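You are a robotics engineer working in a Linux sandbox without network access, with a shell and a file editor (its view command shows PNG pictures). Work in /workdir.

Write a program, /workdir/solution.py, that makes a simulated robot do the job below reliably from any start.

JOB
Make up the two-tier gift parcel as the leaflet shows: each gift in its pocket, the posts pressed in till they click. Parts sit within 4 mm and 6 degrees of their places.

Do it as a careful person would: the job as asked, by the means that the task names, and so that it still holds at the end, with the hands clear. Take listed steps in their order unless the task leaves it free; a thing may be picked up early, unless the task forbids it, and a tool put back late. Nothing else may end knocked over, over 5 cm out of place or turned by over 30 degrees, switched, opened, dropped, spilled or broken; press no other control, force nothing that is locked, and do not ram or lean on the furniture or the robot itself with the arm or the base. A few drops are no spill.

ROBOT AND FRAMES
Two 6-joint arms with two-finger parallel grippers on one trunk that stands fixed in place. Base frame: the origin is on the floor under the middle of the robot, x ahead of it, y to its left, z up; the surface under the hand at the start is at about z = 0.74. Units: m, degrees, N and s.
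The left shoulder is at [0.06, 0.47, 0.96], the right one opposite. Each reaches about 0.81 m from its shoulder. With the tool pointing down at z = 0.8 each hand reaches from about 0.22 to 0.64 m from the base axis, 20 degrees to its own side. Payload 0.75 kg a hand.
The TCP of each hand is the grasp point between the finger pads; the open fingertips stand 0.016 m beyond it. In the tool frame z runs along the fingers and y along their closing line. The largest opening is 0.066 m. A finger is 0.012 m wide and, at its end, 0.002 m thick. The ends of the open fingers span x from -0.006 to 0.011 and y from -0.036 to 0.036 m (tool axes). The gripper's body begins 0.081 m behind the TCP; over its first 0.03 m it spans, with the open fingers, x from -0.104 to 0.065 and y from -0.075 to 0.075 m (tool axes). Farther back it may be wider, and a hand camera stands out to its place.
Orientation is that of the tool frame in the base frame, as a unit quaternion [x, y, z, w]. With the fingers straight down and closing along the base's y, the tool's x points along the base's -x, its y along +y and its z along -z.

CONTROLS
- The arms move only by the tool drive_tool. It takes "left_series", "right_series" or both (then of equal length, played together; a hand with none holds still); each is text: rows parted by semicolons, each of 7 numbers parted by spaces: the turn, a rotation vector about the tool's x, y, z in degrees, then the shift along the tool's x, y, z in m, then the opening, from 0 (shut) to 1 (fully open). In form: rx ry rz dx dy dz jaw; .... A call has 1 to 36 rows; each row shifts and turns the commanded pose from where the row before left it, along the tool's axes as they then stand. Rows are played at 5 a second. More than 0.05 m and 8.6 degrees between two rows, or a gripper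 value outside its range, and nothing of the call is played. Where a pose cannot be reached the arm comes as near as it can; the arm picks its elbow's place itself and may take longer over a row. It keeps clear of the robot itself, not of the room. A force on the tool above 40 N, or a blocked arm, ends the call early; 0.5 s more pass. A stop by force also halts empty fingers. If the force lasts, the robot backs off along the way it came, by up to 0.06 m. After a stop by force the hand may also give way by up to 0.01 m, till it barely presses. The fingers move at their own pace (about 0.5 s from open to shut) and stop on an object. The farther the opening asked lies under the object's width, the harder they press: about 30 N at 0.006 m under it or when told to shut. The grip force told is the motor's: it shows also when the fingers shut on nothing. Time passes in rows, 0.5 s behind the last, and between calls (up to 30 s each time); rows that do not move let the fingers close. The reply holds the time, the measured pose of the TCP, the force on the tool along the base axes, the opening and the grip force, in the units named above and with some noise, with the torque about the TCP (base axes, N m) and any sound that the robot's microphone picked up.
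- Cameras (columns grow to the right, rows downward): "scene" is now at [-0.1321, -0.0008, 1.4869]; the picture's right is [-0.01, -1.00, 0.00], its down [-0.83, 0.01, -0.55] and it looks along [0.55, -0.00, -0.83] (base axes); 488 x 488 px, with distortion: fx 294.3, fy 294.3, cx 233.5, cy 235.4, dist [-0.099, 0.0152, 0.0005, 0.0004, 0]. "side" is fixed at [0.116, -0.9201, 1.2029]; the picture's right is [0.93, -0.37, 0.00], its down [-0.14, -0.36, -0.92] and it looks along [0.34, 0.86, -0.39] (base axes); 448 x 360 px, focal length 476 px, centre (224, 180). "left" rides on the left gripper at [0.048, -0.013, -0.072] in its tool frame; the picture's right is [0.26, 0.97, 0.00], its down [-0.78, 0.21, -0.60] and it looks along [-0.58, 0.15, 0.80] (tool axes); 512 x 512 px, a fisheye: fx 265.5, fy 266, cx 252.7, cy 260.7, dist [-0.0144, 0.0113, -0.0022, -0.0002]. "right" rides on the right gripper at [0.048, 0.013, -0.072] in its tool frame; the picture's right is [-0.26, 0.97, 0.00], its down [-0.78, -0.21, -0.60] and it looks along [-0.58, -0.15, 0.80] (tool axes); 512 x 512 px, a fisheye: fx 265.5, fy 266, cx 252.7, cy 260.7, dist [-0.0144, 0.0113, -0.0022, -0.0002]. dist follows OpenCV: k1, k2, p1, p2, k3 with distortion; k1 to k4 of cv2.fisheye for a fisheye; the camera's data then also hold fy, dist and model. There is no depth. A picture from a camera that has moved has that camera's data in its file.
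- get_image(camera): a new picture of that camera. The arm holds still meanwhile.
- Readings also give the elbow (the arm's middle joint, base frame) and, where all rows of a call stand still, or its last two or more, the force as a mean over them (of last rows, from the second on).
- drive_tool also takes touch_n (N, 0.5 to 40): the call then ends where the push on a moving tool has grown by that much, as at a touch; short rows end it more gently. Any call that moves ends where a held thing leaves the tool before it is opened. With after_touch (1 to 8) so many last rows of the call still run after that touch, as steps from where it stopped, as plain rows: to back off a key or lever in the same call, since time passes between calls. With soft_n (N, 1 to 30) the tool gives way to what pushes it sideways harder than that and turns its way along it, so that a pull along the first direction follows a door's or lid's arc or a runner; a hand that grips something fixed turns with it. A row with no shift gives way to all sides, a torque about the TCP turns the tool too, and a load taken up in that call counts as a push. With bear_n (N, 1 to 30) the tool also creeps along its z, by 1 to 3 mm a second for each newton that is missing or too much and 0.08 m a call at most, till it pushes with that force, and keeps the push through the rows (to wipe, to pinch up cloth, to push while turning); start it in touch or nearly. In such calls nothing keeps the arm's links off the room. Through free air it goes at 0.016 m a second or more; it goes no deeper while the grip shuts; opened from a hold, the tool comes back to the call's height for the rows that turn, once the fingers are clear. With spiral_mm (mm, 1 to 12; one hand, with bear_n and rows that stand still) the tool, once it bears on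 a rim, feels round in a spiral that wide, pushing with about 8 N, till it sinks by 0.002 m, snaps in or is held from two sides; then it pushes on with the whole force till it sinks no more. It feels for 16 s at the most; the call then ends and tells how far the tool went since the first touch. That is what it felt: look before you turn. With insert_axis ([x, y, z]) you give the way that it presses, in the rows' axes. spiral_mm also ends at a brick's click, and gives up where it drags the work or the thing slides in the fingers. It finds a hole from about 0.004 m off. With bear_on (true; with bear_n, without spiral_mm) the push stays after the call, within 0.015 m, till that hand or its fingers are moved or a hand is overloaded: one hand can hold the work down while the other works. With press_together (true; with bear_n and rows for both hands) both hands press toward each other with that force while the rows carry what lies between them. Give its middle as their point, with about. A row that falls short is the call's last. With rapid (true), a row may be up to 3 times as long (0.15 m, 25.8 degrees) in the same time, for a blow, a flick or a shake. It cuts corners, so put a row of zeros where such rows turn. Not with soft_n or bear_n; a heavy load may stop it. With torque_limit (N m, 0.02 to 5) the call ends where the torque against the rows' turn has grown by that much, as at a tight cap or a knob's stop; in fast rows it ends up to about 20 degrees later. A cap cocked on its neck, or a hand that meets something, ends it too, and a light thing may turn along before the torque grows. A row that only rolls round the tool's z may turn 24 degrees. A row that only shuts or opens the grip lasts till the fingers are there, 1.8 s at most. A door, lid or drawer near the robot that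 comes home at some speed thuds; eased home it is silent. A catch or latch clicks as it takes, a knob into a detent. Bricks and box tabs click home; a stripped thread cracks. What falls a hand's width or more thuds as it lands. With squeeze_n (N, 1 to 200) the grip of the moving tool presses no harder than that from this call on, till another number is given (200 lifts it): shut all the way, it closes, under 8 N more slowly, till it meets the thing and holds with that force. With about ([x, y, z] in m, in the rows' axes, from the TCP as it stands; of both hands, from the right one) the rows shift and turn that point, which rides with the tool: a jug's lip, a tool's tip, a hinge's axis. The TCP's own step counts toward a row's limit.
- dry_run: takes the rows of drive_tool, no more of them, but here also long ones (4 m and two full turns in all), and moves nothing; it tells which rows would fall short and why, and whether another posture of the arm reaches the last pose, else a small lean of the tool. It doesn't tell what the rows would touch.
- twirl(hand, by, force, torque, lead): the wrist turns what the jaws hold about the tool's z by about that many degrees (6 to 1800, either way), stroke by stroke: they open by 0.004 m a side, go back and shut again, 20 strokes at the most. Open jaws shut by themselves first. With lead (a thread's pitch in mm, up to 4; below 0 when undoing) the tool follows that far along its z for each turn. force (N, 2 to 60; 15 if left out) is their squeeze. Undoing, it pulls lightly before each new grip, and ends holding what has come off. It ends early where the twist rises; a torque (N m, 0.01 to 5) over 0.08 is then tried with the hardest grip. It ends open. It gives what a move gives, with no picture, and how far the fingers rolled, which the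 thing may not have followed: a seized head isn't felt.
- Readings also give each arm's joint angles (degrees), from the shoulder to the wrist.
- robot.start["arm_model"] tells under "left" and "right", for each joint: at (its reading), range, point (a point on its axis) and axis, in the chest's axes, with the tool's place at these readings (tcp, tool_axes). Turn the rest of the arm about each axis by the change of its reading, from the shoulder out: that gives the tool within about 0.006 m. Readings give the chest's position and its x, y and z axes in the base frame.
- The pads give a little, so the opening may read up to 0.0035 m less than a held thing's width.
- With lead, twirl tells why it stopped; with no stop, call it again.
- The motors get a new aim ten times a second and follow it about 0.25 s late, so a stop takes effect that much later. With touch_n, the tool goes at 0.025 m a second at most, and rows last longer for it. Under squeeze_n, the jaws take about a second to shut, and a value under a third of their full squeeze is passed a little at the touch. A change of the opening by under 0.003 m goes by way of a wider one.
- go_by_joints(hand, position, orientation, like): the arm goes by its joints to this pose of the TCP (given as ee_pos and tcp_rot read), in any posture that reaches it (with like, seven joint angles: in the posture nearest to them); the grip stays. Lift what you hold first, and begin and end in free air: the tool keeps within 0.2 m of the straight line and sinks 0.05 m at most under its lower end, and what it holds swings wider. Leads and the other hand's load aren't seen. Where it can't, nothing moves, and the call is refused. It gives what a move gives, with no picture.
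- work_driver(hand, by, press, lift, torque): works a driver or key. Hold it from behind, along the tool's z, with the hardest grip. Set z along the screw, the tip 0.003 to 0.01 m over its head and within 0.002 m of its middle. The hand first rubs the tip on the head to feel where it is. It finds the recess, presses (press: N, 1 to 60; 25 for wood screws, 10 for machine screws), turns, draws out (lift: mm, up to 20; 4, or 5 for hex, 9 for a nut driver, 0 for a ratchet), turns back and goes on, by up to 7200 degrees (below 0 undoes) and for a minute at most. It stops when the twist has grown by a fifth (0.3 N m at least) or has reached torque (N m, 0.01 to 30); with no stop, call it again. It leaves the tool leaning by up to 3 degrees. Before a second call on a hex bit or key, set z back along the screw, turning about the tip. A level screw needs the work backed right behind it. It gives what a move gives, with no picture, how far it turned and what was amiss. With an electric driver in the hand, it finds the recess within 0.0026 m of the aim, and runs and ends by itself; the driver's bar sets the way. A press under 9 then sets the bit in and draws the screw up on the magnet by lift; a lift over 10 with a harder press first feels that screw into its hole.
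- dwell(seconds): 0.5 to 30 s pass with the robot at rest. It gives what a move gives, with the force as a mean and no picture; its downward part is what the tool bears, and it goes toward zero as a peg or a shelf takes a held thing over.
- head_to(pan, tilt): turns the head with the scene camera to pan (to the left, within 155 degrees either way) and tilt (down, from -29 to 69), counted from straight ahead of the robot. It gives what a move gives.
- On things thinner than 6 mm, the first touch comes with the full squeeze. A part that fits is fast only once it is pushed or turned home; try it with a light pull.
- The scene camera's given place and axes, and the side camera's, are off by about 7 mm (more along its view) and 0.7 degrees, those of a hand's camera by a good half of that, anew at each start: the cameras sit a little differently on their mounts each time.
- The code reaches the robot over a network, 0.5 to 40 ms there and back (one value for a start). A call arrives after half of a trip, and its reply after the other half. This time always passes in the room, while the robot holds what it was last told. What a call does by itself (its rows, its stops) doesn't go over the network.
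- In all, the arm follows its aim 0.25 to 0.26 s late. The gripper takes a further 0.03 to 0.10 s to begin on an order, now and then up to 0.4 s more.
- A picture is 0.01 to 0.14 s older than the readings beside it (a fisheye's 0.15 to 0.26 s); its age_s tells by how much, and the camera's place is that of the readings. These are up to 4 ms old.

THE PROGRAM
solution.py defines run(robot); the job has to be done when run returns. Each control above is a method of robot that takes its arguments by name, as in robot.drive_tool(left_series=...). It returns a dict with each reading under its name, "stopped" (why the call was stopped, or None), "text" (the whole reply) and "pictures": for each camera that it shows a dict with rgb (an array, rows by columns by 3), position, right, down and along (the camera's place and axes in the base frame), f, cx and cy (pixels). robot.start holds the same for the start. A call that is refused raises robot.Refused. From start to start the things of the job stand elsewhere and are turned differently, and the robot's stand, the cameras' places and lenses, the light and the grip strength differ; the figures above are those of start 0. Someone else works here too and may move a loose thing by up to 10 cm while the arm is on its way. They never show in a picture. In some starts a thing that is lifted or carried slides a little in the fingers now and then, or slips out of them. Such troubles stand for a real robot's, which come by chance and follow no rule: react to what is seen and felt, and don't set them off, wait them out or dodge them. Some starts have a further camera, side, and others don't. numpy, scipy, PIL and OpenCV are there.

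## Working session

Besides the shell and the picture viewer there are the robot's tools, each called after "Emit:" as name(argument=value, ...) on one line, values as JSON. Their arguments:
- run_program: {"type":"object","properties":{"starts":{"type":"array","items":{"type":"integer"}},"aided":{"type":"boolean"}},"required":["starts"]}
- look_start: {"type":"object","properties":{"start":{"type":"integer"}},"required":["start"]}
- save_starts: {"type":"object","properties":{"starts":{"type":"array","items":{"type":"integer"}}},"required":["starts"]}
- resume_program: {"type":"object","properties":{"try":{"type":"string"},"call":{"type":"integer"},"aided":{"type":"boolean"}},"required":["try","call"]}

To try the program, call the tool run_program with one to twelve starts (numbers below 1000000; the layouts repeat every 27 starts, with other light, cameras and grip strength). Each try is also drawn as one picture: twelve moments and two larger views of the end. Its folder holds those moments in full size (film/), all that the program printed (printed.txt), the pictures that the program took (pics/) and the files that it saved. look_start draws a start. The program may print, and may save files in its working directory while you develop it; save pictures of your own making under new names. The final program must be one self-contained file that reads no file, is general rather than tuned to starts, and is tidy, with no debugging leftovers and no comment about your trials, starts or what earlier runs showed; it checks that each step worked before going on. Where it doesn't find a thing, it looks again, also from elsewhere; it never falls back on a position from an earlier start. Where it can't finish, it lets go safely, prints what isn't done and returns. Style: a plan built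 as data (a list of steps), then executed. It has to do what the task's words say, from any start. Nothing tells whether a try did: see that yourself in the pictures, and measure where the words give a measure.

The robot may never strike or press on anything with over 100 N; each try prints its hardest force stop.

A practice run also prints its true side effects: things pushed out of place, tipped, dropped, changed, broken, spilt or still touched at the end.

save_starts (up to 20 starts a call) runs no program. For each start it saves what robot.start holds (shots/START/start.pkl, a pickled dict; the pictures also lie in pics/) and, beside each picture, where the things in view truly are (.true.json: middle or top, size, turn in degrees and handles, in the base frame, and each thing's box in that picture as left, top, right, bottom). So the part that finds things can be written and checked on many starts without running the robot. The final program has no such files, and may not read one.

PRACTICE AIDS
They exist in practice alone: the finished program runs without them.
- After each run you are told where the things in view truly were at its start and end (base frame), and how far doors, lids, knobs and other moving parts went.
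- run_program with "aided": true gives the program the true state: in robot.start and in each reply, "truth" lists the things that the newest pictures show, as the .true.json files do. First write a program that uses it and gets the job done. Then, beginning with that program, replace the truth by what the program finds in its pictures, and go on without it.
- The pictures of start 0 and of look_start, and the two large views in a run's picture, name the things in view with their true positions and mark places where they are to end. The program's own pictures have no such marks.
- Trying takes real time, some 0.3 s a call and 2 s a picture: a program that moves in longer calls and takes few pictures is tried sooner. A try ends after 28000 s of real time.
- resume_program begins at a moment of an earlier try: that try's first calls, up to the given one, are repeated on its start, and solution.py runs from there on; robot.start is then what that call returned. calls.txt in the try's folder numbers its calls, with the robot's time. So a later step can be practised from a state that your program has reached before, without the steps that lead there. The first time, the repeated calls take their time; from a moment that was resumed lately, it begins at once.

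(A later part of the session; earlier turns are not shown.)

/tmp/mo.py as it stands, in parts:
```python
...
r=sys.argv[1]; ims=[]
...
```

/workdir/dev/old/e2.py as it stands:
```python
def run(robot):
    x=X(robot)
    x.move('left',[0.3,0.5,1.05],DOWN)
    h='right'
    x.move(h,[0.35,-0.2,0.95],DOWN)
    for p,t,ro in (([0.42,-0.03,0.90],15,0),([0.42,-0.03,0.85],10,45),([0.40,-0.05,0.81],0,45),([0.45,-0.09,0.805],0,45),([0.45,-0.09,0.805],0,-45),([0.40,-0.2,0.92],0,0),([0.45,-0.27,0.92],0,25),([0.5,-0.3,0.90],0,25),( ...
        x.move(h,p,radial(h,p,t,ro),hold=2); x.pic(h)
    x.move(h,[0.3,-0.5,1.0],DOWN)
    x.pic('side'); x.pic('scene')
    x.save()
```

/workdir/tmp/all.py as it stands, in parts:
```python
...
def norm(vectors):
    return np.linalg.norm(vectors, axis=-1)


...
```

Emit:
run_program(starts=[270,271,272,274,279,280,281,283,286,288,295,296])

```text
start 270: the program ran to its end; ended at 1565 s after 904 calls; force stops 0; side effects: none; picture: runs/054_start270/film.png
truly, at the start (base frame, m): large rattan tray middle [0.446, -0.027, 0.756], turned -170.0 degrees; tea carton middle [0.454, 0.386, 0.786], turned -160.0 degrees; coffee carton middle [0.624, 0.412, 0.786], turned -115.0 degrees; date carton middle [0.643, 0.003, 0.778], turned 113.0 degrees; small jam jar middle [0.323, 0.382, 0.776], turned -34.0 degrees; small honey jar middle [0.541, 0.338, 0.776], turned -92.0 degrees; small jam jar middle [0.304, 0.18, 0.772], turned -174.0 degrees; small honey jar middle [0.657, 0.321, 0.773], turned -38.0 degrees; small rattan tray middle [0.359, -0.36, 0.764], turned -100.0 degrees; sweet carton middle [0.583, 0.132, 0.754], turned -103.0 degrees; sweet carton middle [0.609, 0.501, 0.767], turned -110.0 degrees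; sweet carton middle [0.348, 0.482, 0.754], turned 100.0 degrees; sweet carton middle [0.395, 0.246, 0.775], turned -91.0 degrees; sweet carton middle [0.526, 0.141, 0.767], turned 171.0 degrees; greeting sign middle [0.501, -0.399, 0.771], turned -86.0 degrees; rattan arch middle [0.589, -0.298, 0.8], turned -86.0 degrees
truly, at the end (base frame, m): large rattan tray middle [0.38, -0.01, 0.756], turned -90.0 degrees; tea carton middle [0.416, 0.056, 0.784], turned 90.0 degrees; coffee carton middle [0.416, -0.009, 0.784], turned 90.0 degrees; date carton middle [0.415, -0.076, 0.784], turned 89.0 degrees; small jam jar middle [0.333, -0.041, 0.774], turned -57.0 degrees; small honey jar middle [0.332, -0.101, 0.774], turned -125.0 degrees; small jam jar middle [0.332, 0.08, 0.774], turned -90.0 degrees; small honey jar middle [0.332, 0.019, 0.774], turned -74.0 degrees; small rattan tray middle [0.415, -0.01, 0.86], turned -90.0 degrees; sweet carton middle [0.428, 0.066, 0.877], turned 91.0 degrees; sweet carton middle [0.428, 0.027, 0.877], turned -180.0 degrees; sweet carton middle [0.426, -0.01, 0.877], turned -90.0 degrees; sweet carton middle [0.427, -0.049, 0.877], turned 1.0 degrees; sweet carton middle [0.428, -0.087, 0.877], turned -180.0 degrees; greeting sign middle [0.385, -0.01, 0.873], turned -90.0 degrees; rattan arch middle [0.415, -0.01, 0.902], turned -89.0 degrees
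Could not put the sweets in the small tray: the orange sweet carton has moved.
The parcel is made up.

start 271: the program ran to its end; ended at 1636 s after 917 calls; force stops 0; side effects: none; picture: runs/054_start271/film.png
truly, at the start (base frame, m): large rattan tray middle [0.42, -0.095, 0.756], turned 88.0 degrees; tea carton middle [0.455, 0.093, 0.786], turned 18.0 degrees; coffee carton middle [0.661, 0.307, 0.783], turned 156.0 degrees; date carton middle [0.632, 0.01, 0.778], turned -21.0 degrees; small jam jar middle [0.35, 0.331, 0.776], turned -32.0 degrees; small honey jar middle [0.513, 0.426, 0.768], turned 55.0 degrees; small jam jar middle [0.513, 0.182, 0.776], turned 116.0 degrees; small honey jar middle [0.689, 0.197, 0.768], turned -95.0 degrees; small rattan tray middle [0.387, -0.4, 0.764], turned -90.0 degrees; sweet carton middle [0.392, 0.399, 0.767], turned 34.0 degrees; sweet carton middle [0.7, 0.365, 0.767], turned -177.0 degrees; sweet carton middle [0.658, 0.077, 0.767], turned -14.0 degrees; sweet carton middle [0.336, 0.162, 0.775], turned -46.0 degrees; sweet carton middle [0.335, 0.094, 0.775], turned -87.0 degrees; greeting sign middle [0.507, -0.495, 0.771], turned -90.0 degrees; rattan arch middle [0.602, -0.4, 0.8], turned -90.0 degrees
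truly, at the end (base frame, m): large rattan tray middle [0.384, -0.075, 0.756], turned -90.0 degrees; tea carton middle [0.418, -0.008, 0.784], turned -89.0 degrees; coffee carton middle [0.419, -0.075, 0.784], turned 91.0 degrees; date carton middle [0.419, -0.141, 0.784], turned -89.0 degrees; small jam jar middle [0.336, 0.014, 0.774], turned -56.0 degrees; small honey jar middle [0.336, -0.045, 0.774], turned 30.0 degrees; small jam jar middle [0.337, -0.107, 0.774], turned 102.0 degrees; small honey jar middle [0.335, -0.166, 0.774], turned -119.0 degrees; small rattan tray middle [0.419, -0.076, 0.86], turned -90.0 degrees; sweet carton middle [0.432, 0.0, 0.877], turned 1.0 degrees; sweet carton middle [0.432, -0.038, 0.877], turned 91.0 degrees; sweet carton middle [0.432, -0.077, 0.877], turned -90.0 degrees; sweet carton middle [0.431, -0.114, 0.877], turned -2.0 degrees; sweet carton middle [0.433, -0.152, 0.877], turned 0.0 degrees; greeting sign middle [0.388, -0.075, 0.873], turned 90.0 degrees; rattan arch middle [0.419, -0.076, 0.902], turned -89.0 degrees
Could not set the small tray on the posts: the small tray has moved.
The parcel is made up.

start 272: the program ran to its end; ended at 1413 s after 822 calls; force stops 0; side effects: none; picture: runs/054_start272/film.png
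truly, at the start (base frame, m): large rattan tray middle [0.488, -0.112, 0.756], turned -161.0 degrees; tea carton middle [0.421, 0.089, 0.786], turned -76.0 degrees; coffee carton middle [0.367, 0.426, 0.778], turned 1.0 degrees; date carton middle [0.359, 0.183, 0.786], turned -144.0 degrees; small jam jar middle [0.442, 0.181, 0.776], turned -74.0 degrees; small honey jar middle [0.567, 0.394, 0.762], turned 7.0 degrees; small jam jar middle [0.492, 0.381, 0.768], turned 53.0 degrees; small honey jar middle [0.601, 0.085, 0.776], turned -88.0 degrees; small rattan tray middle [0.394, -0.455, 0.764], turned 88.0 degrees; sweet carton middle [0.511, 0.193, 0.775], turned -33.0 degrees; sweet carton middle [0.428, 0.306, 0.775], turned -48.0 degrees; sweet carton middle [0.485, 0.255, 0.775], turned -79.0 degrees; sweet carton middle [0.583, 0.155, 0.775], turned -74.0 degrees; sweet carton middle [0.675, 0.063, 0.767], turned -123.0 degrees; greeting sign middle [0.507, -0.495, 0.771], turned -90.0 degrees; rattan arch middle [0.602, -0.4, 0.8], turned -90.0 degrees
truly, at the end (base frame, m): large rattan tray middle [0.387, -0.066, 0.756], turned -89.0 degrees; tea carton middle [0.422, 0.001, 0.784], turned -89.0 degrees; coffee carton middle [0.422, -0.066, 0.784], turned 90.0 degrees; date carton middle [0.424, -0.132, 0.784], turned 91.0 degrees; small jam jar middle [0.341, -0.097, 0.774], turned -89.0 degrees; small honey jar middle [0.34, -0.036, 0.774], turned -81.0 degrees; small jam jar middle [0.338, 0.023, 0.774], turned 16.0 degrees; small honey jar middle [0.339, -0.157, 0.774], turned -58.0 degrees; small rattan tray middle [0.423, -0.066, 0.86], turned -89.0 degrees; sweet carton middle [0.436, -0.141, 0.877], turned -88.0 degrees; sweet carton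 middle [0.436, -0.105, 0.877], turned 1.0 degrees; sweet carton middle [0.436, -0.067, 0.877], turned 1.0 degrees; sweet carton middle [0.435, -0.028, 0.877], turned -88.0 degrees; sweet carton middle [0.435, 0.01, 0.877], turned -179.0 degrees; greeting sign middle [0.393, -0.067, 0.873], turned 91.0 degrees; rattan arch middle [0.423, -0.067, 0.902], turned -89.0 degrees
The parcel is made up.

start 274: the program ran to its end; ended at 1729 s after 965 calls; force stops 0; side effects: none; picture: runs/054_start274/film.png
truly, at the start (base frame, m): large rattan tray middle [0.431, -0.053, 0.756], turned -89.0 degrees; tea carton middle [0.507, 0.32, 0.786], turned -3.0 degrees; coffee carton middle [0.646, 0.242, 0.778], turned -117.0 degrees; date carton middle [0.478, 0.166, 0.786], turned 9.0 degrees; small jam jar middle [0.37, 0.334, 0.776], turned 119.0 degrees; small honey jar middle [0.596, -0.074, 0.768], turned -47.0 degrees; small jam jar middle [0.384, 0.257, 0.776], turned 34.0 degrees; small honey jar middle [0.396, 0.468, 0.768], turned 105.0 degrees; small rattan tray middle [0.337, -0.35, 0.764], turned -90.0 degrees; sweet carton middle [0.518, 0.263, 0.775], turned 143.0 degrees; sweet carton middle [0.504, 0.431, 0.754], turned 169.0 degrees; sweet carton middle [0.415, 0.128, 0.775], turned 98.0 degrees; sweet carton middle [0.267, -0.084, 0.767], turned -17.0 degrees; sweet carton middle [0.471, 0.215, 0.775], turned 87.0 degrees; greeting sign middle [0.457, -0.445, 0.771], turned -90.0 degrees; rattan arch middle [0.552, -0.35, 0.8], turned -90.0 degrees
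truly, at the end (base frame, m): large rattan tray middle [0.334, -0.047, 0.756], turned -90.0 degrees; tea carton middle [0.37, 0.02, 0.784], turned -89.0 degrees; coffee carton middle [0.369, -0.047, 0.784], turned 91.0 degrees; date carton middle [0.369, -0.112, 0.784], turned -90.0 degrees; small jam jar middle [0.286, 0.044, 0.774], turned 92.0 degrees; small honey jar middle [0.285, -0.018, 0.774], turned -123.0 degrees; small jam jar middle [0.287, -0.077, 0.774], turned 21.0 degrees; small honey jar middle [0.286, -0.138, 0.774], turned 123.0 degrees; small rattan tray middle [0.369, -0.046, 0.86], turned -90.0 degrees; sweet carton middle [0.382, -0.123, 0.877], turned -180.0 degrees; sweet carton middle [0.38, -0.008, 0.877], turned -89.0 degrees; sweet carton middle [0.382, -0.047, 0.877], turned 1.0 degrees; sweet carton middle [0.382, -0.085, 0.877], turned -179.0 degrees; sweet carton middle [0.381, 0.029, 0.877], turned 1.0 degrees; greeting sign middle [0.339, -0.046, 0.873], turned -89.0 degrees; rattan arch middle [0.369, -0.047, 0.902], turned -89.0 degrees
Could not set the large tray within reach: the pink sweet carton has moved.
Could not put the sweets in the small tray: the orange sweet carton has moved.
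Could not check the arch: the arch does not sit in its place.
The parcel is made up.

start 279: the program ran to its end; ended at 1732 s after 995 calls; force stops 0; side effects: none; picture: runs/054_start279/film.png
truly, at the start (base frame, m): large rattan tray middle [0.482, -0.095, 0.756], turned -90.0 degrees; tea carton middle [0.703, 0.205, 0.778], turned 165.0 degrees; coffee carton middle [0.331, 0.017, 0.778], turned -6.0 degrees; date carton middle [0.552, 0.417, 0.778], turned 94.0 degrees; small jam jar middle [0.464, 0.446, 0.768], turned 134.0 degrees; small honey jar middle [0.426, 0.299, 0.776], turned -97.0 degrees; small jam jar middle [0.604, 0.082, 0.776], turned -29.0 degrees; small honey jar middle [0.622, -0.011, 0.768], turned -106.0 degrees; small rattan tray middle [0.383, -0.393, 0.764], turned -91.0 degrees; sweet carton middle [0.668, 0.377, 0.754], turned 56.0 degrees; sweet carton middle [0.592, 0.192, 0.775], turned 129.0 degrees; sweet carton middle [0.366, 0.22, 0.775], turned 142.0 degrees; sweet carton middle [0.331, 0.081, 0.775], turned -50.0 degrees; sweet carton middle [0.614, 0.265, 0.775], turned 66.0 degrees; greeting sign middle [0.502, -0.49, 0.771], turned -91.0 degrees; rattan arch middle [0.598, -0.397, 0.8], turned -91.0 degrees
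truly, at the end (base frame, m): large rattan tray middle [0.391, -0.072, 0.756], turned -90.0 degrees; tea carton middle [0.427, -0.005, 0.784], turned 90.0 degrees; coffee carton middle [0.426, -0.071, 0.784], turned -89.0 degrees; date carton middle [0.426, -0.138, 0.784], turned -89.0 degrees; small jam jar middle [0.343, -0.103, 0.774], turned 74.0 degrees; small honey jar middle [0.342, -0.163, 0.774], turned 132.0 degrees; small jam jar middle [0.343, 0.017, 0.774], turned -55.0 degrees; small honey jar middle [0.345, -0.042, 0.774], turned 171.0 degrees; small rattan tray middle [0.426, -0.072, 0.86], turned -90.0 degrees; sweet carton middle [0.438, 0.003, 0.877], turned 91.0 degrees; sweet carton middle [0.439, -0.035, 0.877], turned 91.0 degrees; sweet carton middle [0.437, -0.073, 0.877], turned -90.0 degrees; sweet carton middle [0.438, -0.111, 0.877], turned 0.0 degrees; sweet carton middle [0.439, -0.149, 0.877], turned 0.0 degrees; greeting sign middle [0.395, -0.072, 0.873], turned -90.0 degrees; rattan arch middle [0.426, -0.072, 0.902], turned -89.0 degrees
Could not put the jars in the front row: the honey jar has moved.
Could not set the arch in its holes: the arch does not sit in its place.
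The parcel is made up.

start 280: the program ran to its end; ended at 1345 s after 772 calls; force stops 0; side effects: none; picture: runs/054_start280/film.png
truly, at the start (base frame, m): large rattan tray middle [0.436, 0.006, 0.756], turned -91.0 degrees; tea carton middle [0.722, 0.337, 0.778], turned -40.0 degrees; coffee carton middle [0.407, 0.509, 0.778], turned -114.0 degrees; date carton middle [0.559, 0.491, 0.778], turned -125.0 degrees; small jam jar middle [0.304, 0.432, 0.776], turned -113.0 degrees; small honey jar middle [0.576, 0.183, 0.776], turned -64.0 degrees; small jam jar middle [0.408, 0.304, 0.776], turned -85.0 degrees; small honey jar middle [0.398, 0.227, 0.776], turned -7.0 degrees; small rattan tray middle [0.337, -0.3, 0.764], turned -90.0 degrees; sweet carton middle [0.422, 0.386, 0.775], turned -88.0 degrees; sweet carton middle [0.589, -0.063, 0.767], turned -87.0 degrees; sweet carton middle [0.638, 0.256, 0.767], turned 137.0 degrees; sweet carton middle [0.475, 0.207, 0.775], turned 74.0 degrees; sweet carton middle [0.493, 0.322, 0.775], turned 125.0 degrees; greeting sign middle [0.457, -0.395, 0.771], turned -90.0 degrees; rattan arch middle [0.552, -0.3, 0.8], turned -90.0 degrees
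truly, at the end (base frame, m): large rattan tray middle [0.347, 0.022, 0.756], turned -81.0 degrees; tea carton middle [0.371, 0.092, 0.784], turned -81.0 degrees; coffee carton middle [0.383, 0.026, 0.784], turned 99.0 degrees; date carton middle [0.392, -0.037, 0.784], turned 99.0 degrees; small jam jar middle [0.285, 0.104, 0.774], turned 121.0 degrees; small honey jar middle [0.296, 0.043, 0.774], turned -50.0 degrees; small jam jar middle [0.305, -0.016, 0.774], turned -97.0 degrees; small honey jar middle [0.314, -0.075, 0.774], turned 8.0 degrees; small rattan tray middle [0.382, 0.028, 0.86], turned -81.0 degrees; sweet carton middle [0.384, 0.105, 0.877], turned -171.0 degrees; sweet carton middle [0.389, 0.069, 0.877], turned 8.0 degrees; sweet carton middle [0.395, 0.029, 0.877], turned 99.0 degrees; sweet carton middle [0.4, -0.008, 0.877], turned 99.0 degrees; sweet carton middle [0.407, -0.046, 0.877], turned 99.0 degrees; greeting sign middle [0.353, 0.025, 0.873], turned -81.0 degrees; rattan arch middle [0.382, 0.028, 0.902], turned -81.0 degrees
Could not set the large tray within reach: the large tray has moved.
The parcel is made up.

start 281: the program ran to its end; ended at 1335 s after 779 calls; force stops 0; side effects: none; picture: runs/054_start281/film.png
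truly, at the start (base frame, m): large rattan tray middle [0.489, -0.001, 0.756], turned -10.0 degrees; tea carton middle [0.479, 0.51, 0.778], turned 165.0 degrees; coffee carton middle [0.392, 0.518, 0.778], turned 1.0 degrees; date carton middle [0.704, 0.423, 0.757], turned 91.0 degrees; small jam jar middle [0.394, 0.349, 0.776], turned 88.0 degrees; small honey jar middle [0.553, 0.235, 0.776], turned -176.0 degrees; small jam jar middle [0.7, 0.291, 0.768], turned -124.0 degrees; small honey jar middle [0.481, 0.17, 0.776], turned -144.0 degrees; small rattan tray middle [0.387, -0.3, 0.764], turned -90.0 degrees; sweet carton middle [0.384, 0.411, 0.775], turned -17.0 degrees; sweet carton middle [0.604, 0.181, 0.775], turned 69.0 degrees; sweet carton middle [0.673, 0.494, 0.767], turned 112.0 degrees; sweet carton middle [0.449, 0.287, 0.775], turned -72.0 degrees; sweet carton middle [0.608, 0.244, 0.775], turned -123.0 degrees; greeting sign middle [0.507, -0.395, 0.771], turned -90.0 degrees; rattan arch middle [0.602, -0.3, 0.8], turned -90.0 degrees
truly, at the end (base frame, m): large rattan tray middle [0.389, -0.003, 0.756], turned -90.0 degrees; tea carton middle [0.424, 0.062, 0.784], turned 90.0 degrees; coffee carton middle [0.424, -0.004, 0.784], turned -90.0 degrees; date carton middle [0.424, -0.07, 0.784], turned 90.0 degrees; small jam jar middle [0.341, -0.034, 0.774], turned 85.0 degrees; small honey jar middle [0.34, 0.029, 0.774], turned 168.0 degrees; small jam jar middle [0.34, 0.086, 0.774], turned -115.0 degrees; small honey jar middle [0.34, -0.094, 0.774], turned -155.0 degrees; small rattan tray middle [0.424, -0.002, 0.86], turned -89.0 degrees; sweet carton middle [0.437, -0.078, 0.877], turned 91.0 degrees; sweet carton middle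 [0.434, 0.035, 0.877], turned 0.0 degrees; sweet carton middle [0.436, -0.002, 0.877], turned 1.0 degrees; sweet carton middle [0.436, -0.041, 0.877], turned -180.0 degrees; sweet carton middle [0.435, 0.074, 0.877], turned -179.0 degrees; greeting sign middle [0.392, -0.001, 0.873], turned -89.0 degrees; rattan arch middle [0.424, -0.002, 0.902], turned -89.0 degrees
The parcel is made up.

start 283: the program ran to its end; ended at 1476 s after 824 calls; force stops 0; side effects: none; picture: runs/054_start283/film.png
truly, at the start (base frame, m): large rattan tray middle [0.463, 0.031, 0.756], turned 169.0 degrees; tea carton middle [0.654, 0.293, 0.784], turned -151.0 degrees; coffee carton middle [0.71, 0.353, 0.757], turned -117.0 degrees; date carton middle [0.562, 0.252, 0.786], turned 116.0 degrees; small jam jar middle [0.37, 0.456, 0.772], turned 141.0 degrees; small honey jar middle [0.486, 0.233, 0.776], turned 115.0 degrees; small jam jar middle [0.586, 0.493, 0.768], turned -137.0 degrees; small honey jar middle [0.354, 0.273, 0.776], turned 175.0 degrees; small rattan tray middle [0.379, -0.389, 0.764], turned 74.0 degrees; sweet carton middle [0.541, 0.338, 0.775], turned 146.0 degrees; sweet carton middle [0.474, 0.307, 0.775], turned 27.0 degrees; sweet carton middle [0.378, 0.353, 0.775], turned -73.0 degrees; sweet carton middle [0.584, 0.388, 0.775], turned 156.0 degrees; sweet carton middle [0.487, 0.487, 0.754], turned 2.0 degrees; greeting sign middle [0.506, -0.387, 0.771], turned -91.0 degrees; rattan arch middle [0.603, -0.294, 0.8], turned -91.0 degrees
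truly, at the end (base frame, m): large rattan tray middle [0.425, 0.029, 0.756], turned -179.0 degrees; tea carton middle [0.492, -0.006, 0.784], turned -179.0 degrees; coffee carton middle [0.425, -0.007, 0.784], turned -179.0 degrees; date carton middle [0.359, -0.007, 0.784], turned -179.0 degrees; small jam jar middle [0.395, 0.075, 0.774], turned 28.0 degrees; small honey jar middle [0.333, 0.076, 0.774], turned 95.0 degrees; small jam jar middle [0.515, 0.077, 0.774], turned -178.0 degrees; small honey jar middle [0.455, 0.077, 0.774], turned 162.0 degrees; small rattan tray middle [0.425, -0.007, 0.86], turned -179.0 degrees; sweet carton middle [0.501, -0.019, 0.877], turned -179.0 degrees; sweet carton middle [0.464, -0.02, 0.877], turned -89.0 degrees; sweet carton middle [0.426, -0.02, 0.877], turned 91.0 degrees; sweet carton middle [0.387, -0.021, 0.877], turned -179.0 degrees; sweet carton middle [0.35, -0.02, 0.877], turned -90.0 degrees; greeting sign middle [0.425, 0.023, 0.873], turned -179.0 degrees; rattan arch middle [0.426, -0.007, 0.902], turned -179.0 degrees
Could not put the cartons in the back row: the coffee carton has moved.
The parcel is made up.

start 286: the program ran to its end; ended at 1439 s after 885 calls; force stops 0; side effects: none; picture: runs/054_start286/film.png
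truly, at the start (base frame, m): large rattan tray middle [0.408, -0.008, 0.756], turned -176.0 degrees; tea carton middle [0.651, 0.287, 0.778], turned 173.0 degrees; coffee carton middle [0.384, 0.366, 0.786], turned 10.0 degrees; date carton middle [0.557, 0.137, 0.786], turned -14.0 degrees; small jam jar middle [0.382, 0.181, 0.776], turned 1.0 degrees; small honey jar middle [0.589, -0.035, 0.768], turned 166.0 degrees; small jam jar middle [0.336, 0.432, 0.768], turned 74.0 degrees; small honey jar middle [0.452, 0.279, 0.776], turned 80.0 degrees; small rattan tray middle [0.335, -0.326, 0.764], turned -90.0 degrees; sweet carton middle [0.385, 0.265, 0.775], turned -8.0 degrees; sweet carton middle [0.475, 0.467, 0.767], turned -97.0 degrees; sweet carton middle [0.57, 0.45, 0.767], turned 73.0 degrees; sweet carton middle [0.52, 0.308, 0.775], turned -174.0 degrees; sweet carton middle [0.635, 0.388, 0.754], turned -65.0 degrees; greeting sign middle [0.457, -0.445, 0.771], turned -90.0 degrees; rattan arch middle [0.552, -0.35, 0.8], turned -90.0 degrees
truly, at the end (base frame, m): large rattan tray middle [0.379, 0.024, 0.756], turned 180.0 degrees; tea carton middle [0.446, -0.012, 0.784], turned 180.0 degrees; coffee carton middle [0.38, -0.012, 0.784], turned 0.0 degrees; date carton middle [0.313, -0.011, 0.784], turned 1.0 degrees; small jam jar middle [0.348, 0.071, 0.774], turned -103.0 degrees; small honey jar middle [0.29, 0.074, 0.774], turned -20.0 degrees; small jam jar middle [0.47, 0.071, 0.774], turned 30.0 degrees; small honey jar middle [0.411, 0.072, 0.774], turned 67.0 degrees; small rattan tray middle [0.38, -0.01, 0.86], turned 180.0 degrees; sweet carton middle [0.457, -0.023, 0.877], turned 90.0 degrees; sweet carton middle [0.419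, -0.022, 0.877], turned 91.0 degrees; sweet carton middle [0.381, -0.023, 0.877], turned 90.0 degrees; sweet carton middle [0.342, -0.022, 0.877], turned -179.0 degrees; sweet carton middle [0.304, -0.023, 0.877], turned -90.0 degrees; greeting sign middle [0.381, 0.02, 0.873], turned 0.0 degrees; rattan arch middle [0.381, -0.01, 0.902], turned -180.0 degrees
Could not put the sweets in the small tray: the blue sweet carton has moved.
The parcel is made up.

start 288: the program ran to its end; ended at 1351 s after 826 calls; force stops 0; side effects: none; picture: runs/054_start288/film.png
truly, at the start (base frame, m): large rattan tray middle [0.422, -0.048, 0.756], turned -92.0 degrees; tea carton middle [0.368, 0.183, 0.786], turned -179.0 degrees; coffee carton middle [0.64, 0.219, 0.778], turned -19.0 degrees; date carton middle [0.313, 0.366, 0.786], turned -69.0 degrees; small jam jar middle [0.426, 0.437, 0.768], turned 3.0 degrees; small honey jar middle [0.529, 0.442, 0.768], turned 46.0 degrees; small jam jar middle [0.524, 0.339, 0.776], turned 146.0 degrees; small honey jar middle [0.547, 0.214, 0.776], turned -180.0 degrees; small rattan tray middle [0.321, -0.401, 0.764], turned -104.0 degrees; sweet carton middle [0.447, 0.322, 0.775], turned 70.0 degrees; sweet carton middle [0.387, 0.298, 0.775], turned 180.0 degrees; sweet carton middle [0.571, 0.059, 0.767], turned 71.0 degrees; sweet carton middle [0.63, 0.16, 0.754], turned -54.0 degrees; sweet carton middle [0.427, 0.245, 0.775], turned -31.0 degrees; greeting sign middle [0.457, -0.445, 0.771], turned -90.0 degrees; rattan arch middle [0.552, -0.35, 0.8], turned -90.0 degrees
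truly, at the end (base frame, m): large rattan tray middle [0.34, -0.014, 0.756], turned -91.0 degrees; tea carton middle [0.377, 0.05, 0.784], turned 89.0 degrees; coffee carton middle [0.375, -0.015, 0.784], turned -90.0 degrees; date carton middle [0.375, -0.082, 0.784], turned -90.0 degrees; small jam jar middle [0.294, 0.075, 0.774], turned -54.0 degrees; small honey jar middle [0.292, -0.105, 0.774], turned -7.0 degrees; small jam jar middle [0.294, -0.045, 0.774], turned 123.0 degrees; small honey jar middle [0.294, 0.015, 0.774], turned 155.0 degrees; small rattan tray middle [0.376, -0.015, 0.86], turned -90.0 degrees; sweet carton middle [0.387, 0.061, 0.877], turned 0.0 degrees; sweet carton middle [0.388, -0.054, 0.877], turned 89.0 degrees; sweet carton middle [0.388, -0.015, 0.877], turned 1.0 degrees; sweet carton middle [0.386, 0.024, 0.877], turned -90.0 degrees; sweet carton middle [0.387, -0.092, 0.877], turned 90.0 degrees; greeting sign middle [0.344, -0.014, 0.873], turned -90.0 degrees; rattan arch middle [0.376, -0.015, 0.902], turned -90.0 degrees
Could not put the sweets in the small tray: the blue sweet carton has moved.
The parcel is made up.

start 295: the program ran to its end; ended at 1631 s after 937 calls; force stops 0; side effects: none; picture: runs/054_start295/film.png
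truly, at the start (base frame, m): large rattan tray middle [0.424, -0.104, 0.756], turned 15.0 degrees; tea carton middle [0.537, 0.102, 0.786], turned -93.0 degrees; coffee carton middle [0.621, 0.3, 0.782], turned -155.0 degrees; date carton middle [0.632, 0.4, 0.778], turned -18.0 degrees; small jam jar middle [0.285, 0.384, 0.768], turned -94.0 degrees; small honey jar middle [0.574, 0.198, 0.776], turned -147.0 degrees; small jam jar middle [0.332, 0.28, 0.776], turned 5.0 degrees; small honey jar middle [0.461, 0.235, 0.776], turned 69.0 degrees; small rattan tray middle [0.337, -0.4, 0.764], turned -90.0 degrees; sweet carton middle [0.279, 0.051, 0.767], turned 95.0 degrees; sweet carton middle [0.416, 0.159, 0.775], turned 8.0 degrees; sweet carton middle [0.555, 0.373, 0.767], turned 83.0 degrees; sweet carton middle [0.642, 0.124, 0.754], turned 178.0 degrees; sweet carton middle [0.649, 0.208, 0.767], turned -90.0 degrees; greeting sign middle [0.457, -0.495, 0.771], turned -90.0 degrees; rattan arch middle [0.552, -0.4, 0.8], turned -90.0 degrees
truly, at the end (base frame, m): large rattan tray middle [0.336, -0.075, 0.756], turned -90.0 degrees; tea carton middle [0.37, -0.008, 0.784], turned -90.0 degrees; coffee carton middle [0.371, -0.074, 0.784], turned 90.0 degrees; date carton middle [0.371, -0.14, 0.784], turned -90.0 degrees; small jam jar middle [0.288, 0.013, 0.774], turned -114.0 degrees; small honey jar middle [0.288, -0.167, 0.774], turned -144.0 degrees; small jam jar middle [0.289, -0.107, 0.774], turned 34.0 degrees; small honey jar middle [0.288, -0.047, 0.774], turned 69.0 degrees; small rattan tray middle [0.372, -0.074, 0.86], turned -89.0 degrees; sweet carton middle [0.383, 0.001, 0.877], turned 91.0 degrees; sweet carton middle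 [0.385, -0.113, 0.877], turned 91.0 degrees; sweet carton middle [0.384, -0.075, 0.877], turned -1.0 degrees; sweet carton middle [0.383, -0.037, 0.877], turned -90.0 degrees; sweet carton middle [0.385, -0.151, 0.877], turned -178.0 degrees; greeting sign middle [0.342, -0.074, 0.873], turned 91.0 degrees; rattan arch middle [0.372, -0.075, 0.902], turned -89.0 degrees
Could not set the small tray on the posts: the small tray has moved.
The parcel is made up.

start 296: the program ran to its end; ended at 1546 s after 887 calls; force stops 0; side effects: none; picture: runs/054_start296/film.png
truly, at the start (base frame, m): large rattan tray middle [0.481, -0.085, 0.756], turned -96.0 degrees; tea carton middle [0.653, 0.311, 0.757], turned -70.0 degrees; coffee carton middle [0.315, -0.063, 0.778], turned -39.0 degrees; date carton middle [0.651, 0.18, 0.778], turned -11.0 degrees; small jam jar middle [0.542, 0.199, 0.776], turned -43.0 degrees; small honey jar middle [0.29, 0.356, 0.772], turned -64.0 degrees; small jam jar middle [0.392, 0.293, 0.776], turned -90.0 degrees; small honey jar middle [0.44, 0.411, 0.768], turned 41.0 degrees; small rattan tray middle [0.35, -0.464, 0.764], turned 83.0 degrees; sweet carton middle [0.426, 0.142, 0.775], turned 24.0 degrees; sweet carton middle [0.473, 0.237, 0.775], turned 150.0 degrees; sweet carton middle [0.489, 0.372, 0.754], turned 176.0 degrees; sweet carton middle [0.285, 0.088, 0.775], turned 136.0 degrees; sweet carton middle [0.321, 0.16, 0.775], turned 177.0 degrees; greeting sign middle [0.461, -0.494, 0.771], turned -89.0 degrees; rattan arch middle [0.554, -0.397, 0.8], turned -89.0 degrees
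truly, at the end (base frame, m): large rattan tray middle [0.337, -0.065, 0.756], turned -91.0 degrees; tea carton middle [0.372, 0.001, 0.784], turned -91.0 degrees; coffee carton middle [0.373, -0.067, 0.784], turned 89.0 degrees; date carton middle [0.371, -0.133, 0.784], turned -91.0 degrees; small jam jar middle [0.289, -0.096, 0.774], turned -73.0 degrees; small honey jar middle [0.289, -0.154, 0.774], turned 167.0 degrees; small jam jar middle [0.291, 0.026, 0.774], turned 163.0 degrees; small honey jar middle [0.29, -0.035, 0.774], turned -89.0 degrees; small rattan tray middle [0.373, -0.066, 0.86], turned -91.0 degrees; sweet carton middle [0.385, -0.144, 0.877], turned 89.0 degrees; sweet carton middle [0.385, -0.105, 0.877], turned -1.0 degrees; sweet carton middle [0.385, -0.067, 0.877], turned 0.0 degrees; sweet carton middle [0.386, -0.029, 0.877], turned 89.0 degrees; sweet carton middle [0.386, 0.009, 0.877], turned 0.0 degrees; greeting sign middle [0.343, -0.065, 0.873], turned 90.0 degrees; rattan arch middle [0.373, -0.066, 0.902], turned -90.0 degrees
Could not put the jars in the front row: the honey jar is not seen well in the hand.
The parcel is made up.
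```

```bash
cd /workdir/dev; ls ../runs/054_start270 ../runs/054_start270/film | head -40; cat e2.py | head -30; python3 e2.py 054 -1
```

```text
../runs/054_start270:
calls.txt
film
film.png
pics
printed.txt
solution.py

../runs/054_start270/film:
00_0s.png
01_41s.png
02_90s.png
03_163s.png
04_261s.png
05_379s.png
06_519s.png
07_719s.png
08_934s.png
09_1161s.png
10_1357s.png
11_1565s.png
# the program's own last hand pictures of each try
import cv2,sys,glob,numpy as np
T=[]
for d in sorted(glob.glob('/workdir/runs/%s_start*'%sys.argv[1])):
    f=sorted(glob.glob(d+'/pics/*_left.png')+glob.glob(d+'/pics/*_right.png'),key=lambda p:int(p.split('/')[-1].split('_')[0]))[int(sys.argv[2])]
    i=cv2.imread(f)[20:340,76:436].copy(); cv2.putText(i,d.split('start')[1],(4,20),0,.7,(255,255,255),2); T.append(i)
T+=[T[0]*0]*(-len(T)%4)
cv2.imwrite('/workdir/tmp/m.png',np.vstack([np.hstack(T[k:k+4]) for k in range(0,len(T),4)]))
```

View /workdir/runs/054_start274/film.png

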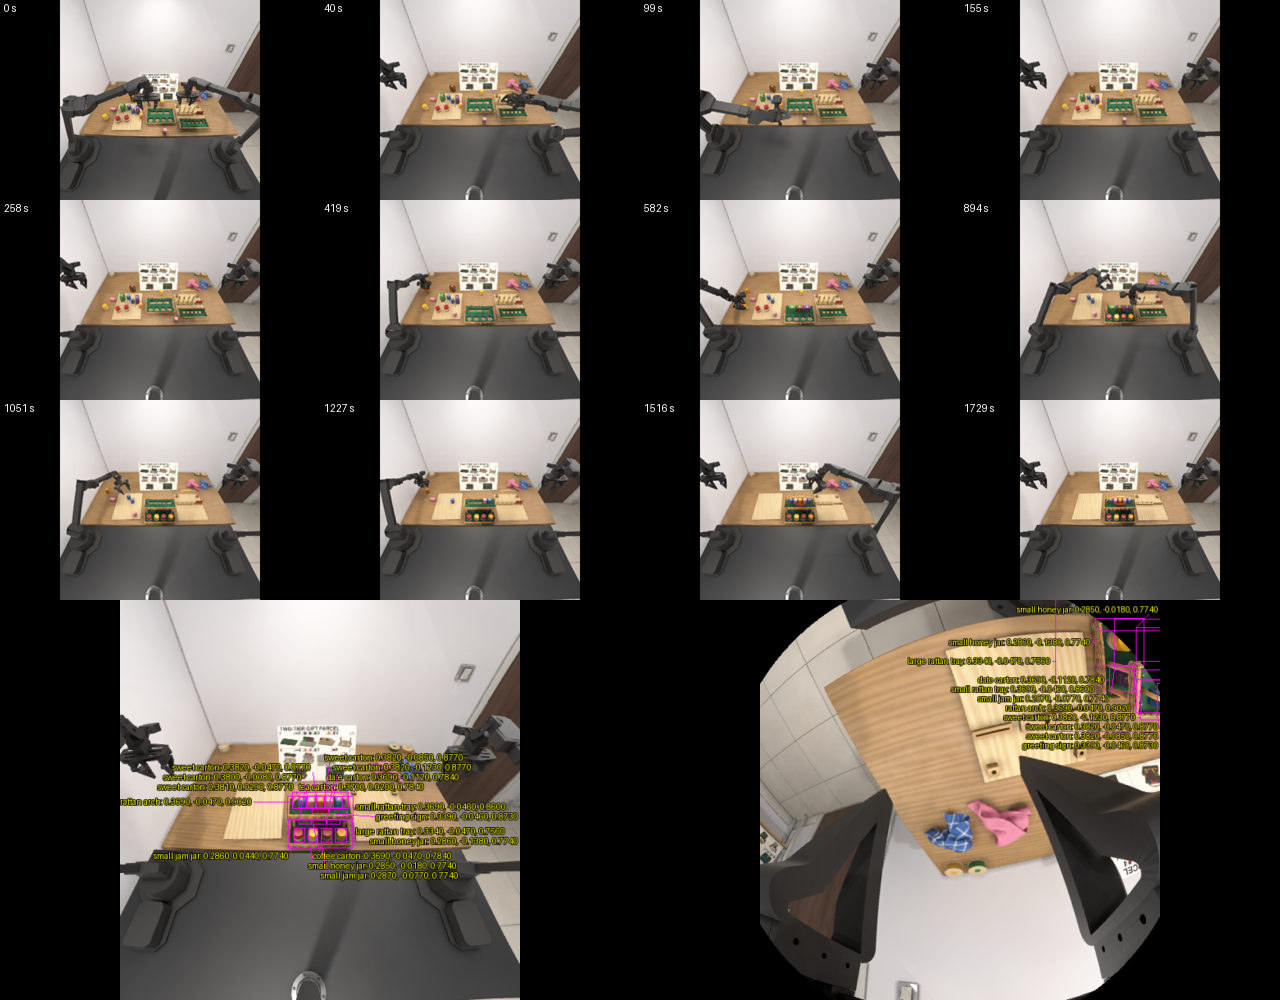

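View /workdir/tmp/m.png

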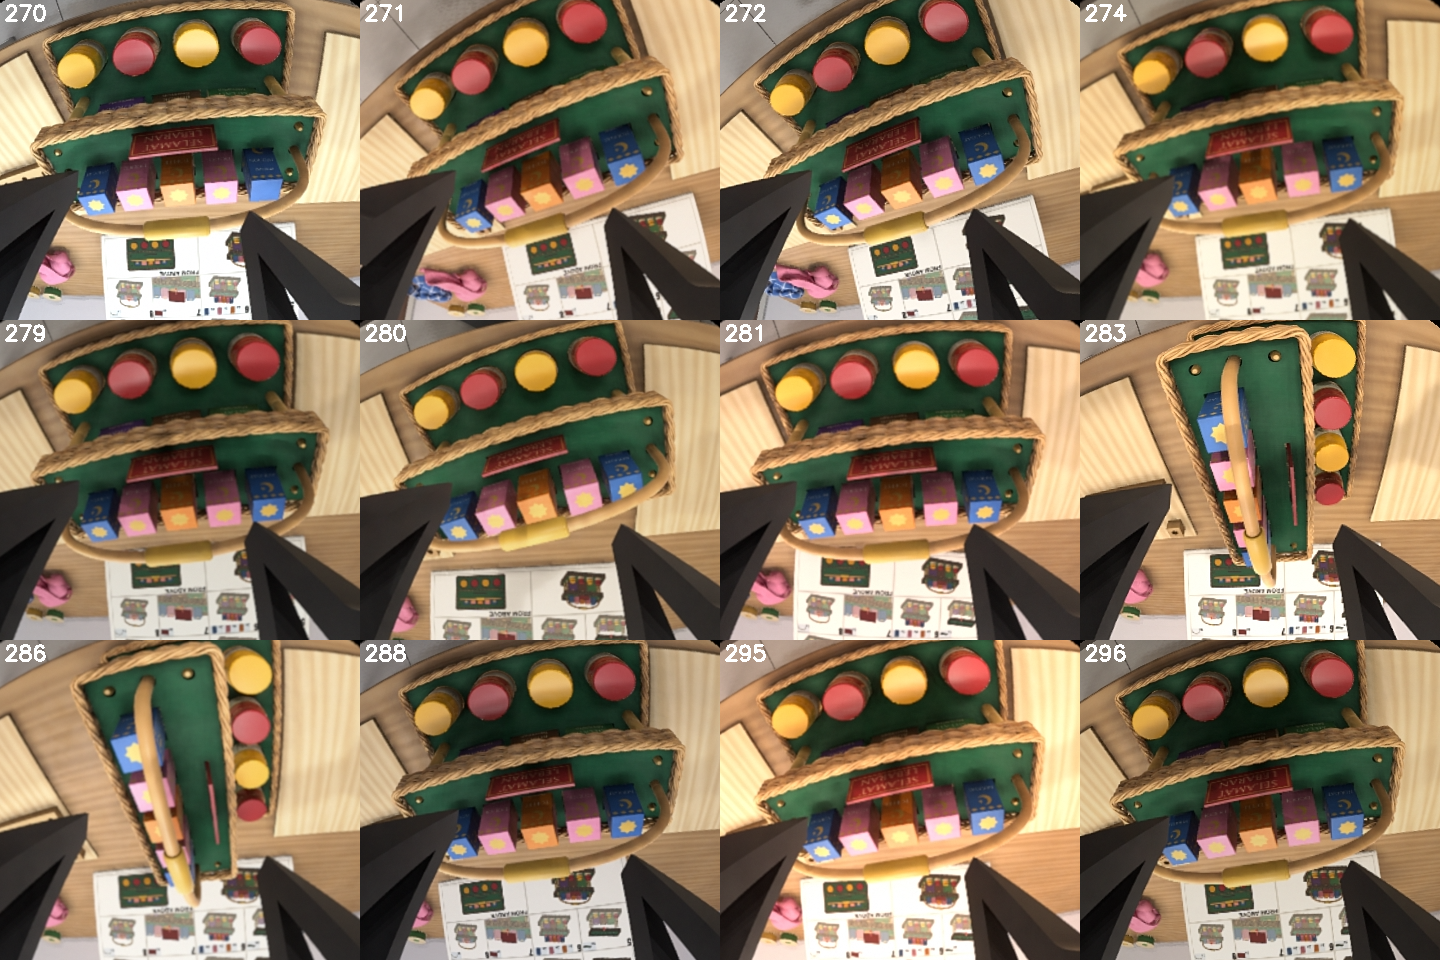

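```bash
cd /workdir; for d in runs/054_start*; do echo "$d clicks=$(grep -ci click $d/calls.txt) thud=$(grep -ci thud $d/calls.txt) left=$(grep -c 'left the tool' $d/calls.txt)"; done; head -5 runs/054_start274/calls.txt | cut -c1-300; sed -n 1,400p dev/src/f_kinds.py | grep -nE 'POCKETS|HOLES|SLOT|insert' | head -20
```

```text
runs/054_start270 clicks=0 thud=0 left=0
runs/054_start271 clicks=0 thud=0 left=0
runs/054_start272 clicks=0 thud=0 left=0
runs/054_start274 clicks=0 thud=0 left=0
runs/054_start279 clicks=0 thud=0 left=0
runs/054_start280 clicks=0 thud=0 left=0
runs/054_start281 clicks=0 thud=0 left=0
runs/054_start283 clicks=0 thud=0 left=0
runs/054_start286 clicks=0 thud=0 left=0
runs/054_start288 clicks=0 thud=0 left=0
runs/054_start295 clicks=0 thud=0 left=0
runs/054_start296 clicks=0 thud=0 left=0
1 0.8 s go_by_joints
2 4.5 s drive_tool
3 5.3 s go_by_joints
4 8.0 s drive_tool
5 9.1 s head_to
174:    """A rattan tray with a green insert; the origin is the middle of the insert's top."""
185:        self.insert, self.hollows, self.depth = Hollow(0, 0, half_x, half_y), hollows, depth * MM
186:        self.rims = {hollow: hollow.rim() for hollow in (self.insert, *hollows)}
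196:        points, inward = self.rims[self.insert]
212:        seen = self.insert.holds(at_height(points, 8 * MM), -2.5)
221:        """Points in the plane of the insert, with 1 where green is seen and -1 where it is not."""
222:        xs, ys = (np.arange(-n, n + 1) * pitch for n in (int((self.insert.half_x + 15) * MM / pitch),
223:                                                         int((self.insert.half_y + 15) * MM / pitch)))
226:        green = self.insert.holds(points)
233:        """The share of the insert that the views show green."""
235:        points = carry(pose, points[(signs > 0) & self.insert.holds(points, -12)])
273:CARTON_POCKETS = [Hollow(x, 35, 29.15, 18.2) for x in (-66, 0, 66)]
274:JAR_POCKETS = [Hollow(x, -48, 23.15) for x in (-90, -30, 30, 90)]
275:POST_HOLES = [Hollow(x, y, 5.05) for x in (-112, 112) for y in (7, 63)]
276:LARGE_TRAY = Tray("large tray", 127.7, 82.9, 21, 16.6, CARTON_POCKETS + JAR_POCKETS + POST_HOLES, 4.7,
279:SWEET_POCKETS = [Hollow(x, 12, 15.1, 15.1) for x in (-76, -38, 0, 38, 76)]
280:PEG_HOLES = [Hollow(x, y, 4.55) for x in (-112, 112) for y in (-28, 28)]
281:ARCH_HOLES = [Hollow(x, 0, 5.6) for x in (-112, 112)]
282:SLOT = Hollow(0, -30, 36, 2.4)
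283:SMALL_TRAY = Tray("small tray", 127.8, 45.7, 19, 14.6, SWEET_POCKETS + PEG_HOLES + ARCH_HOLES + [SLOT], 2.7,
```

```bash
cd /workdir/dev; cat > /tmp/chk.py <<'E'
import numpy as np
# large, tea, coffee, date, jam, honey, jam, honey, small, 5 sweets, sign, arch  (x y yaw), mm
D={270:"380 -10 -90;416 56 90;416 -9 90;415 -76 89;333 -41 0;332 -101 0;332 80 0;332 19 0;415 -10 -90;428 66 91;428 27 -180;426 -10 -90;427 -49 1;428 -87 -180;385 -10 -90;415 -10 -89",
271:"384 -75 -90;418 -8 -89;419 -75 91;419 -141 -89;336 14 0;336 -45 0;337 -107 0;335 -166 0;419 -76 -90;432 0 1;432 -38 91;432 -77 -90;431 -114 -2;433 -152 0;388 -75 90;419 -76 -89",
272:"387 -66 -89;422 1 -89;422 -66 90;424 -132 91;341 -97 0;340 -36 0;338 23 0;339 -157 0;423 -66 -89;436 -141 -88;436 -105 1;436 -67 1;435 -28 -88;435 10 -179;393 -67 91;423 -67 -89",
274:"334 -47 -90;370 20 -89;369 -47 91;369 -112 -90;286 44 0;285 -18 0;287 -77 0;286 -138 0;369 -46 -90;382 -123 -180;380 -8 -89;382 -47 1;382 -85 -179;381 29 1;339 -46 -89;369 -47 -89",
279:"391 -72 -90;427 -5 90;426 -71 -89;426 -138 -89;343 -103 0;342 -163 0;343 17 0;345 -42 0;426 -72 -90;438 3 91;439 -35 91;437 -73 -90;438 -111 0;439 -149 0;395 -72 -90;426 -72 -89",
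280:"347 22 -81;371 92 -81;383 26 99;392 -37 99;285 104 0;296 43 0;305 -16 0;314 -75 0;382 28 -81;384 105 -171;389 69 8;395 29 99;400 -8 99;407 -46 99;353 25 -81;382 28 -81",
281:"389 -3 -90;424 62 90;424 -4 -90;424 -70 90;341 -34 0;340 29 0;340 86 0;340 -94 0;424 -2 -89;437 -78 91;434 35 0;436 -2 1;436 -41 -180;435 74 -179;392 -1 -89;424 -2 -89",
283:"425 29 -179;492 -6 -179;425 -7 -179;359 -7 -179;395 75 0;333 76 0;515 77 0;455 77 0;425 -7 -179;501 -19 -179;464 -20 -89;426 -20 91;387 -21 -179;350 -20 -90;425 23 -179;426 -7 -179",
286:"379 24 180;446 -12 180;380 -12 0;313 -11 1;348 71 0;290 74 0;470 71 0;411 72 0;380 -10 180;457 -23 90;419 -22 91;381 -23 90;342 -22 -179;304 -23 -90;381 20 0;381 -10 -180",
288:"340 -14 -91;377 50 89;375 -15 -90;375 -82 -90;294 75 0;292 -105 0;294 -45 0;294 15 0;376 -15 -90;387 61 0;388 -54 89;388 -15 1;386 24 -90;387 -92 90;344 -14 -90;376 -15 -90",
295:"336 -75 -90;370 -8 -90;371 -74 90;371 -140 -90;288 13 0;288 -167 0;289 -107 0;288 -47 0;372 -74 -89;383 1 91;385 -113 91;384 -75 -1;383 -37 -90;385 -151 -178;342 -74 91;372 -75 -89",
296:"337 -65 -91;372 1 -91;373 -67 89;371 -133 -91;289 -96 0;289 -154 0;291 26 0;290 -35 0;373 -66 -91;385 -144 89;385 -105 -1;385 -67 0;386 -29 89;386 9 0;343 -65 90;373 -66 -90"}
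for s,t in D.items():
    P=np.array([r.split() for r in t.split(';')],float)
    def loc(i,h):
        a=np.radians(P[h,2]); d=P[i,:2]-P[h,:2]
        return np.array([np.cos(a)*d[0]+np.sin(a)*d[1],-np.sin(a)*d[0]+np.cos(a)*d[1]])
    want={1:(0,[(-66,35)]),2:(0,[(0,35)]),3:(0,[(66,35)]),4:(0,[(-90,-48),(30,-48)]),6:(0,[(-90,-48),(30,-48)]),5:(0,[(-30,-48),(90,-48)]),7:(0,[(-30,-48),(90,-48)]),8:(0,[(0,35)]),14:(8,[(0,-30)]),15:(8,[(0,0)])}
    for i in range(9,14): want[i]=(8,[(x,12) for x in (-76,-38,0,38,76)])
    e=[min(np.linalg.norm(loc(i,h)-np.array(w),axis=1)) for i,(h,w) in want.items()]
    a=[abs((P[i,2]-P[h,2]+45)%90-45) for i,(h,w) in want.items() if i not in (4,5,6,7)]
    print(s,'worst %.1f mm, %.0f deg'%(max(e),max(a)))
E
python3 /tmp/chk.py; cat /tmp/mo.py; ls ../runs/054_start274/pics | grep png | tail -70 | tr '\n' ' '; echo; ls ../runs/054_start279/pics | grep png | tail -60 | tr '\n' ' '
```

```text
270 worst 1.4 mm, 1 deg
271 worst 2.2 mm, 2 deg
272 worst 1.7 mm, 1 deg
274 worst 1.4 mm, 1 deg
279 worst 2.0 mm, 1 deg
280 worst 2.1 mm, 1 deg
281 worst 2.5 mm, 1 deg
283 worst 1.8 mm, 1 deg
286 worst 2.2 mm, 1 deg
288 worst 3.1 mm, 1 deg
295 worst 2.2 mm, 2 deg
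296 worst 2.2 mm, 1 deg
import sys,glob,cv2,numpy as np
r=sys.argv[1]; ims=[]
for n in sys.argv[2:]:
    f=glob.glob('/workdir/runs/%s/pics/%03d_*.png'%(r,int(n)))[0]; im=cv2.resize(cv2.imread(f),(400,400),interpolation=cv2.INTER_AREA); cv2.putText(im,f.split('/')[-1][:-4],(3,16),0,.55,(255,255,255),2); ims.append(im)
while len(ims)%4: ims.append(ims[0]*0)
cv2.imwrite('/workdir/tmp/m.png',np.vstack([np.hstack(ims[i:i+4]) for i in range(0,len(ims),4)]))
707_left.png 709_left.png 716_left.png 718_left.png 720_left.png 722_left.png 724_left.png 726_left.png 729_left.png 731_left.png 734_right.png 736_right.png 738_right.png 740_right.png 742_right.png 744_right.png 747_left.png 749_left.png 751_left.png 759_left.png 774_left.png 776_left.png 784_left.png 787_right.png 788_left.png 806_left.png 809_left.png 816_left.png 840_left.png 844_right.png 851_right.png 854_left.png 856_left.png 857_right.png 877_right.png 880_right.png 882_right.png 886_left.png 888_left.png 891_right.png 898_right.png 901_left.png 903_left.png 904_right.png 925_right.png 928_right.png 931_right.png 934_left.png 936_left.png 943_left.png 945_left.png 947_left.png 949_left.png 951_left.png 953_left.png 955_left.png 957_left.png 960_right.png 962_right.png 964_right.png 967_right.png 969_right.png 971_right.png 974_left.png 976_left.png 979_right.png 986_right.png 989_left.png 991_left.png 992_right.png 
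671_right.png 674_left.png 681_left.png 694_left.png 698_right.png 705_right.png 721_right.png 725_left.png 732_left.png 749_left.png 751_left.png 758_left.png 774_left.png 776_left.png 783_left.png 804_left.png 806_left.png 814_left.png 825_left.png 827_left.png 835_left.png 838_right.png 840_right.png 841_left.png 865_left.png 869_right.png 876_right.png 880_left.png 882_left.png 883_right.png 905_right.png 908_right.png 910_right.png 914_left.png 916_left.png 919_right.png 926_right.png 929_left.png 931_left.png 932_right.png 950_right.png 953_right.png 956_right.png 959_left.png 961_left.png 968_left.png 970_left.png 972_left.png 974_left.png 976_left.png 978_left.png 980_left.png 982_left.png 985_right.png 987_right.png 989_right.png 992_right.png 994_right.png 996_right.png 999_left.png 
```

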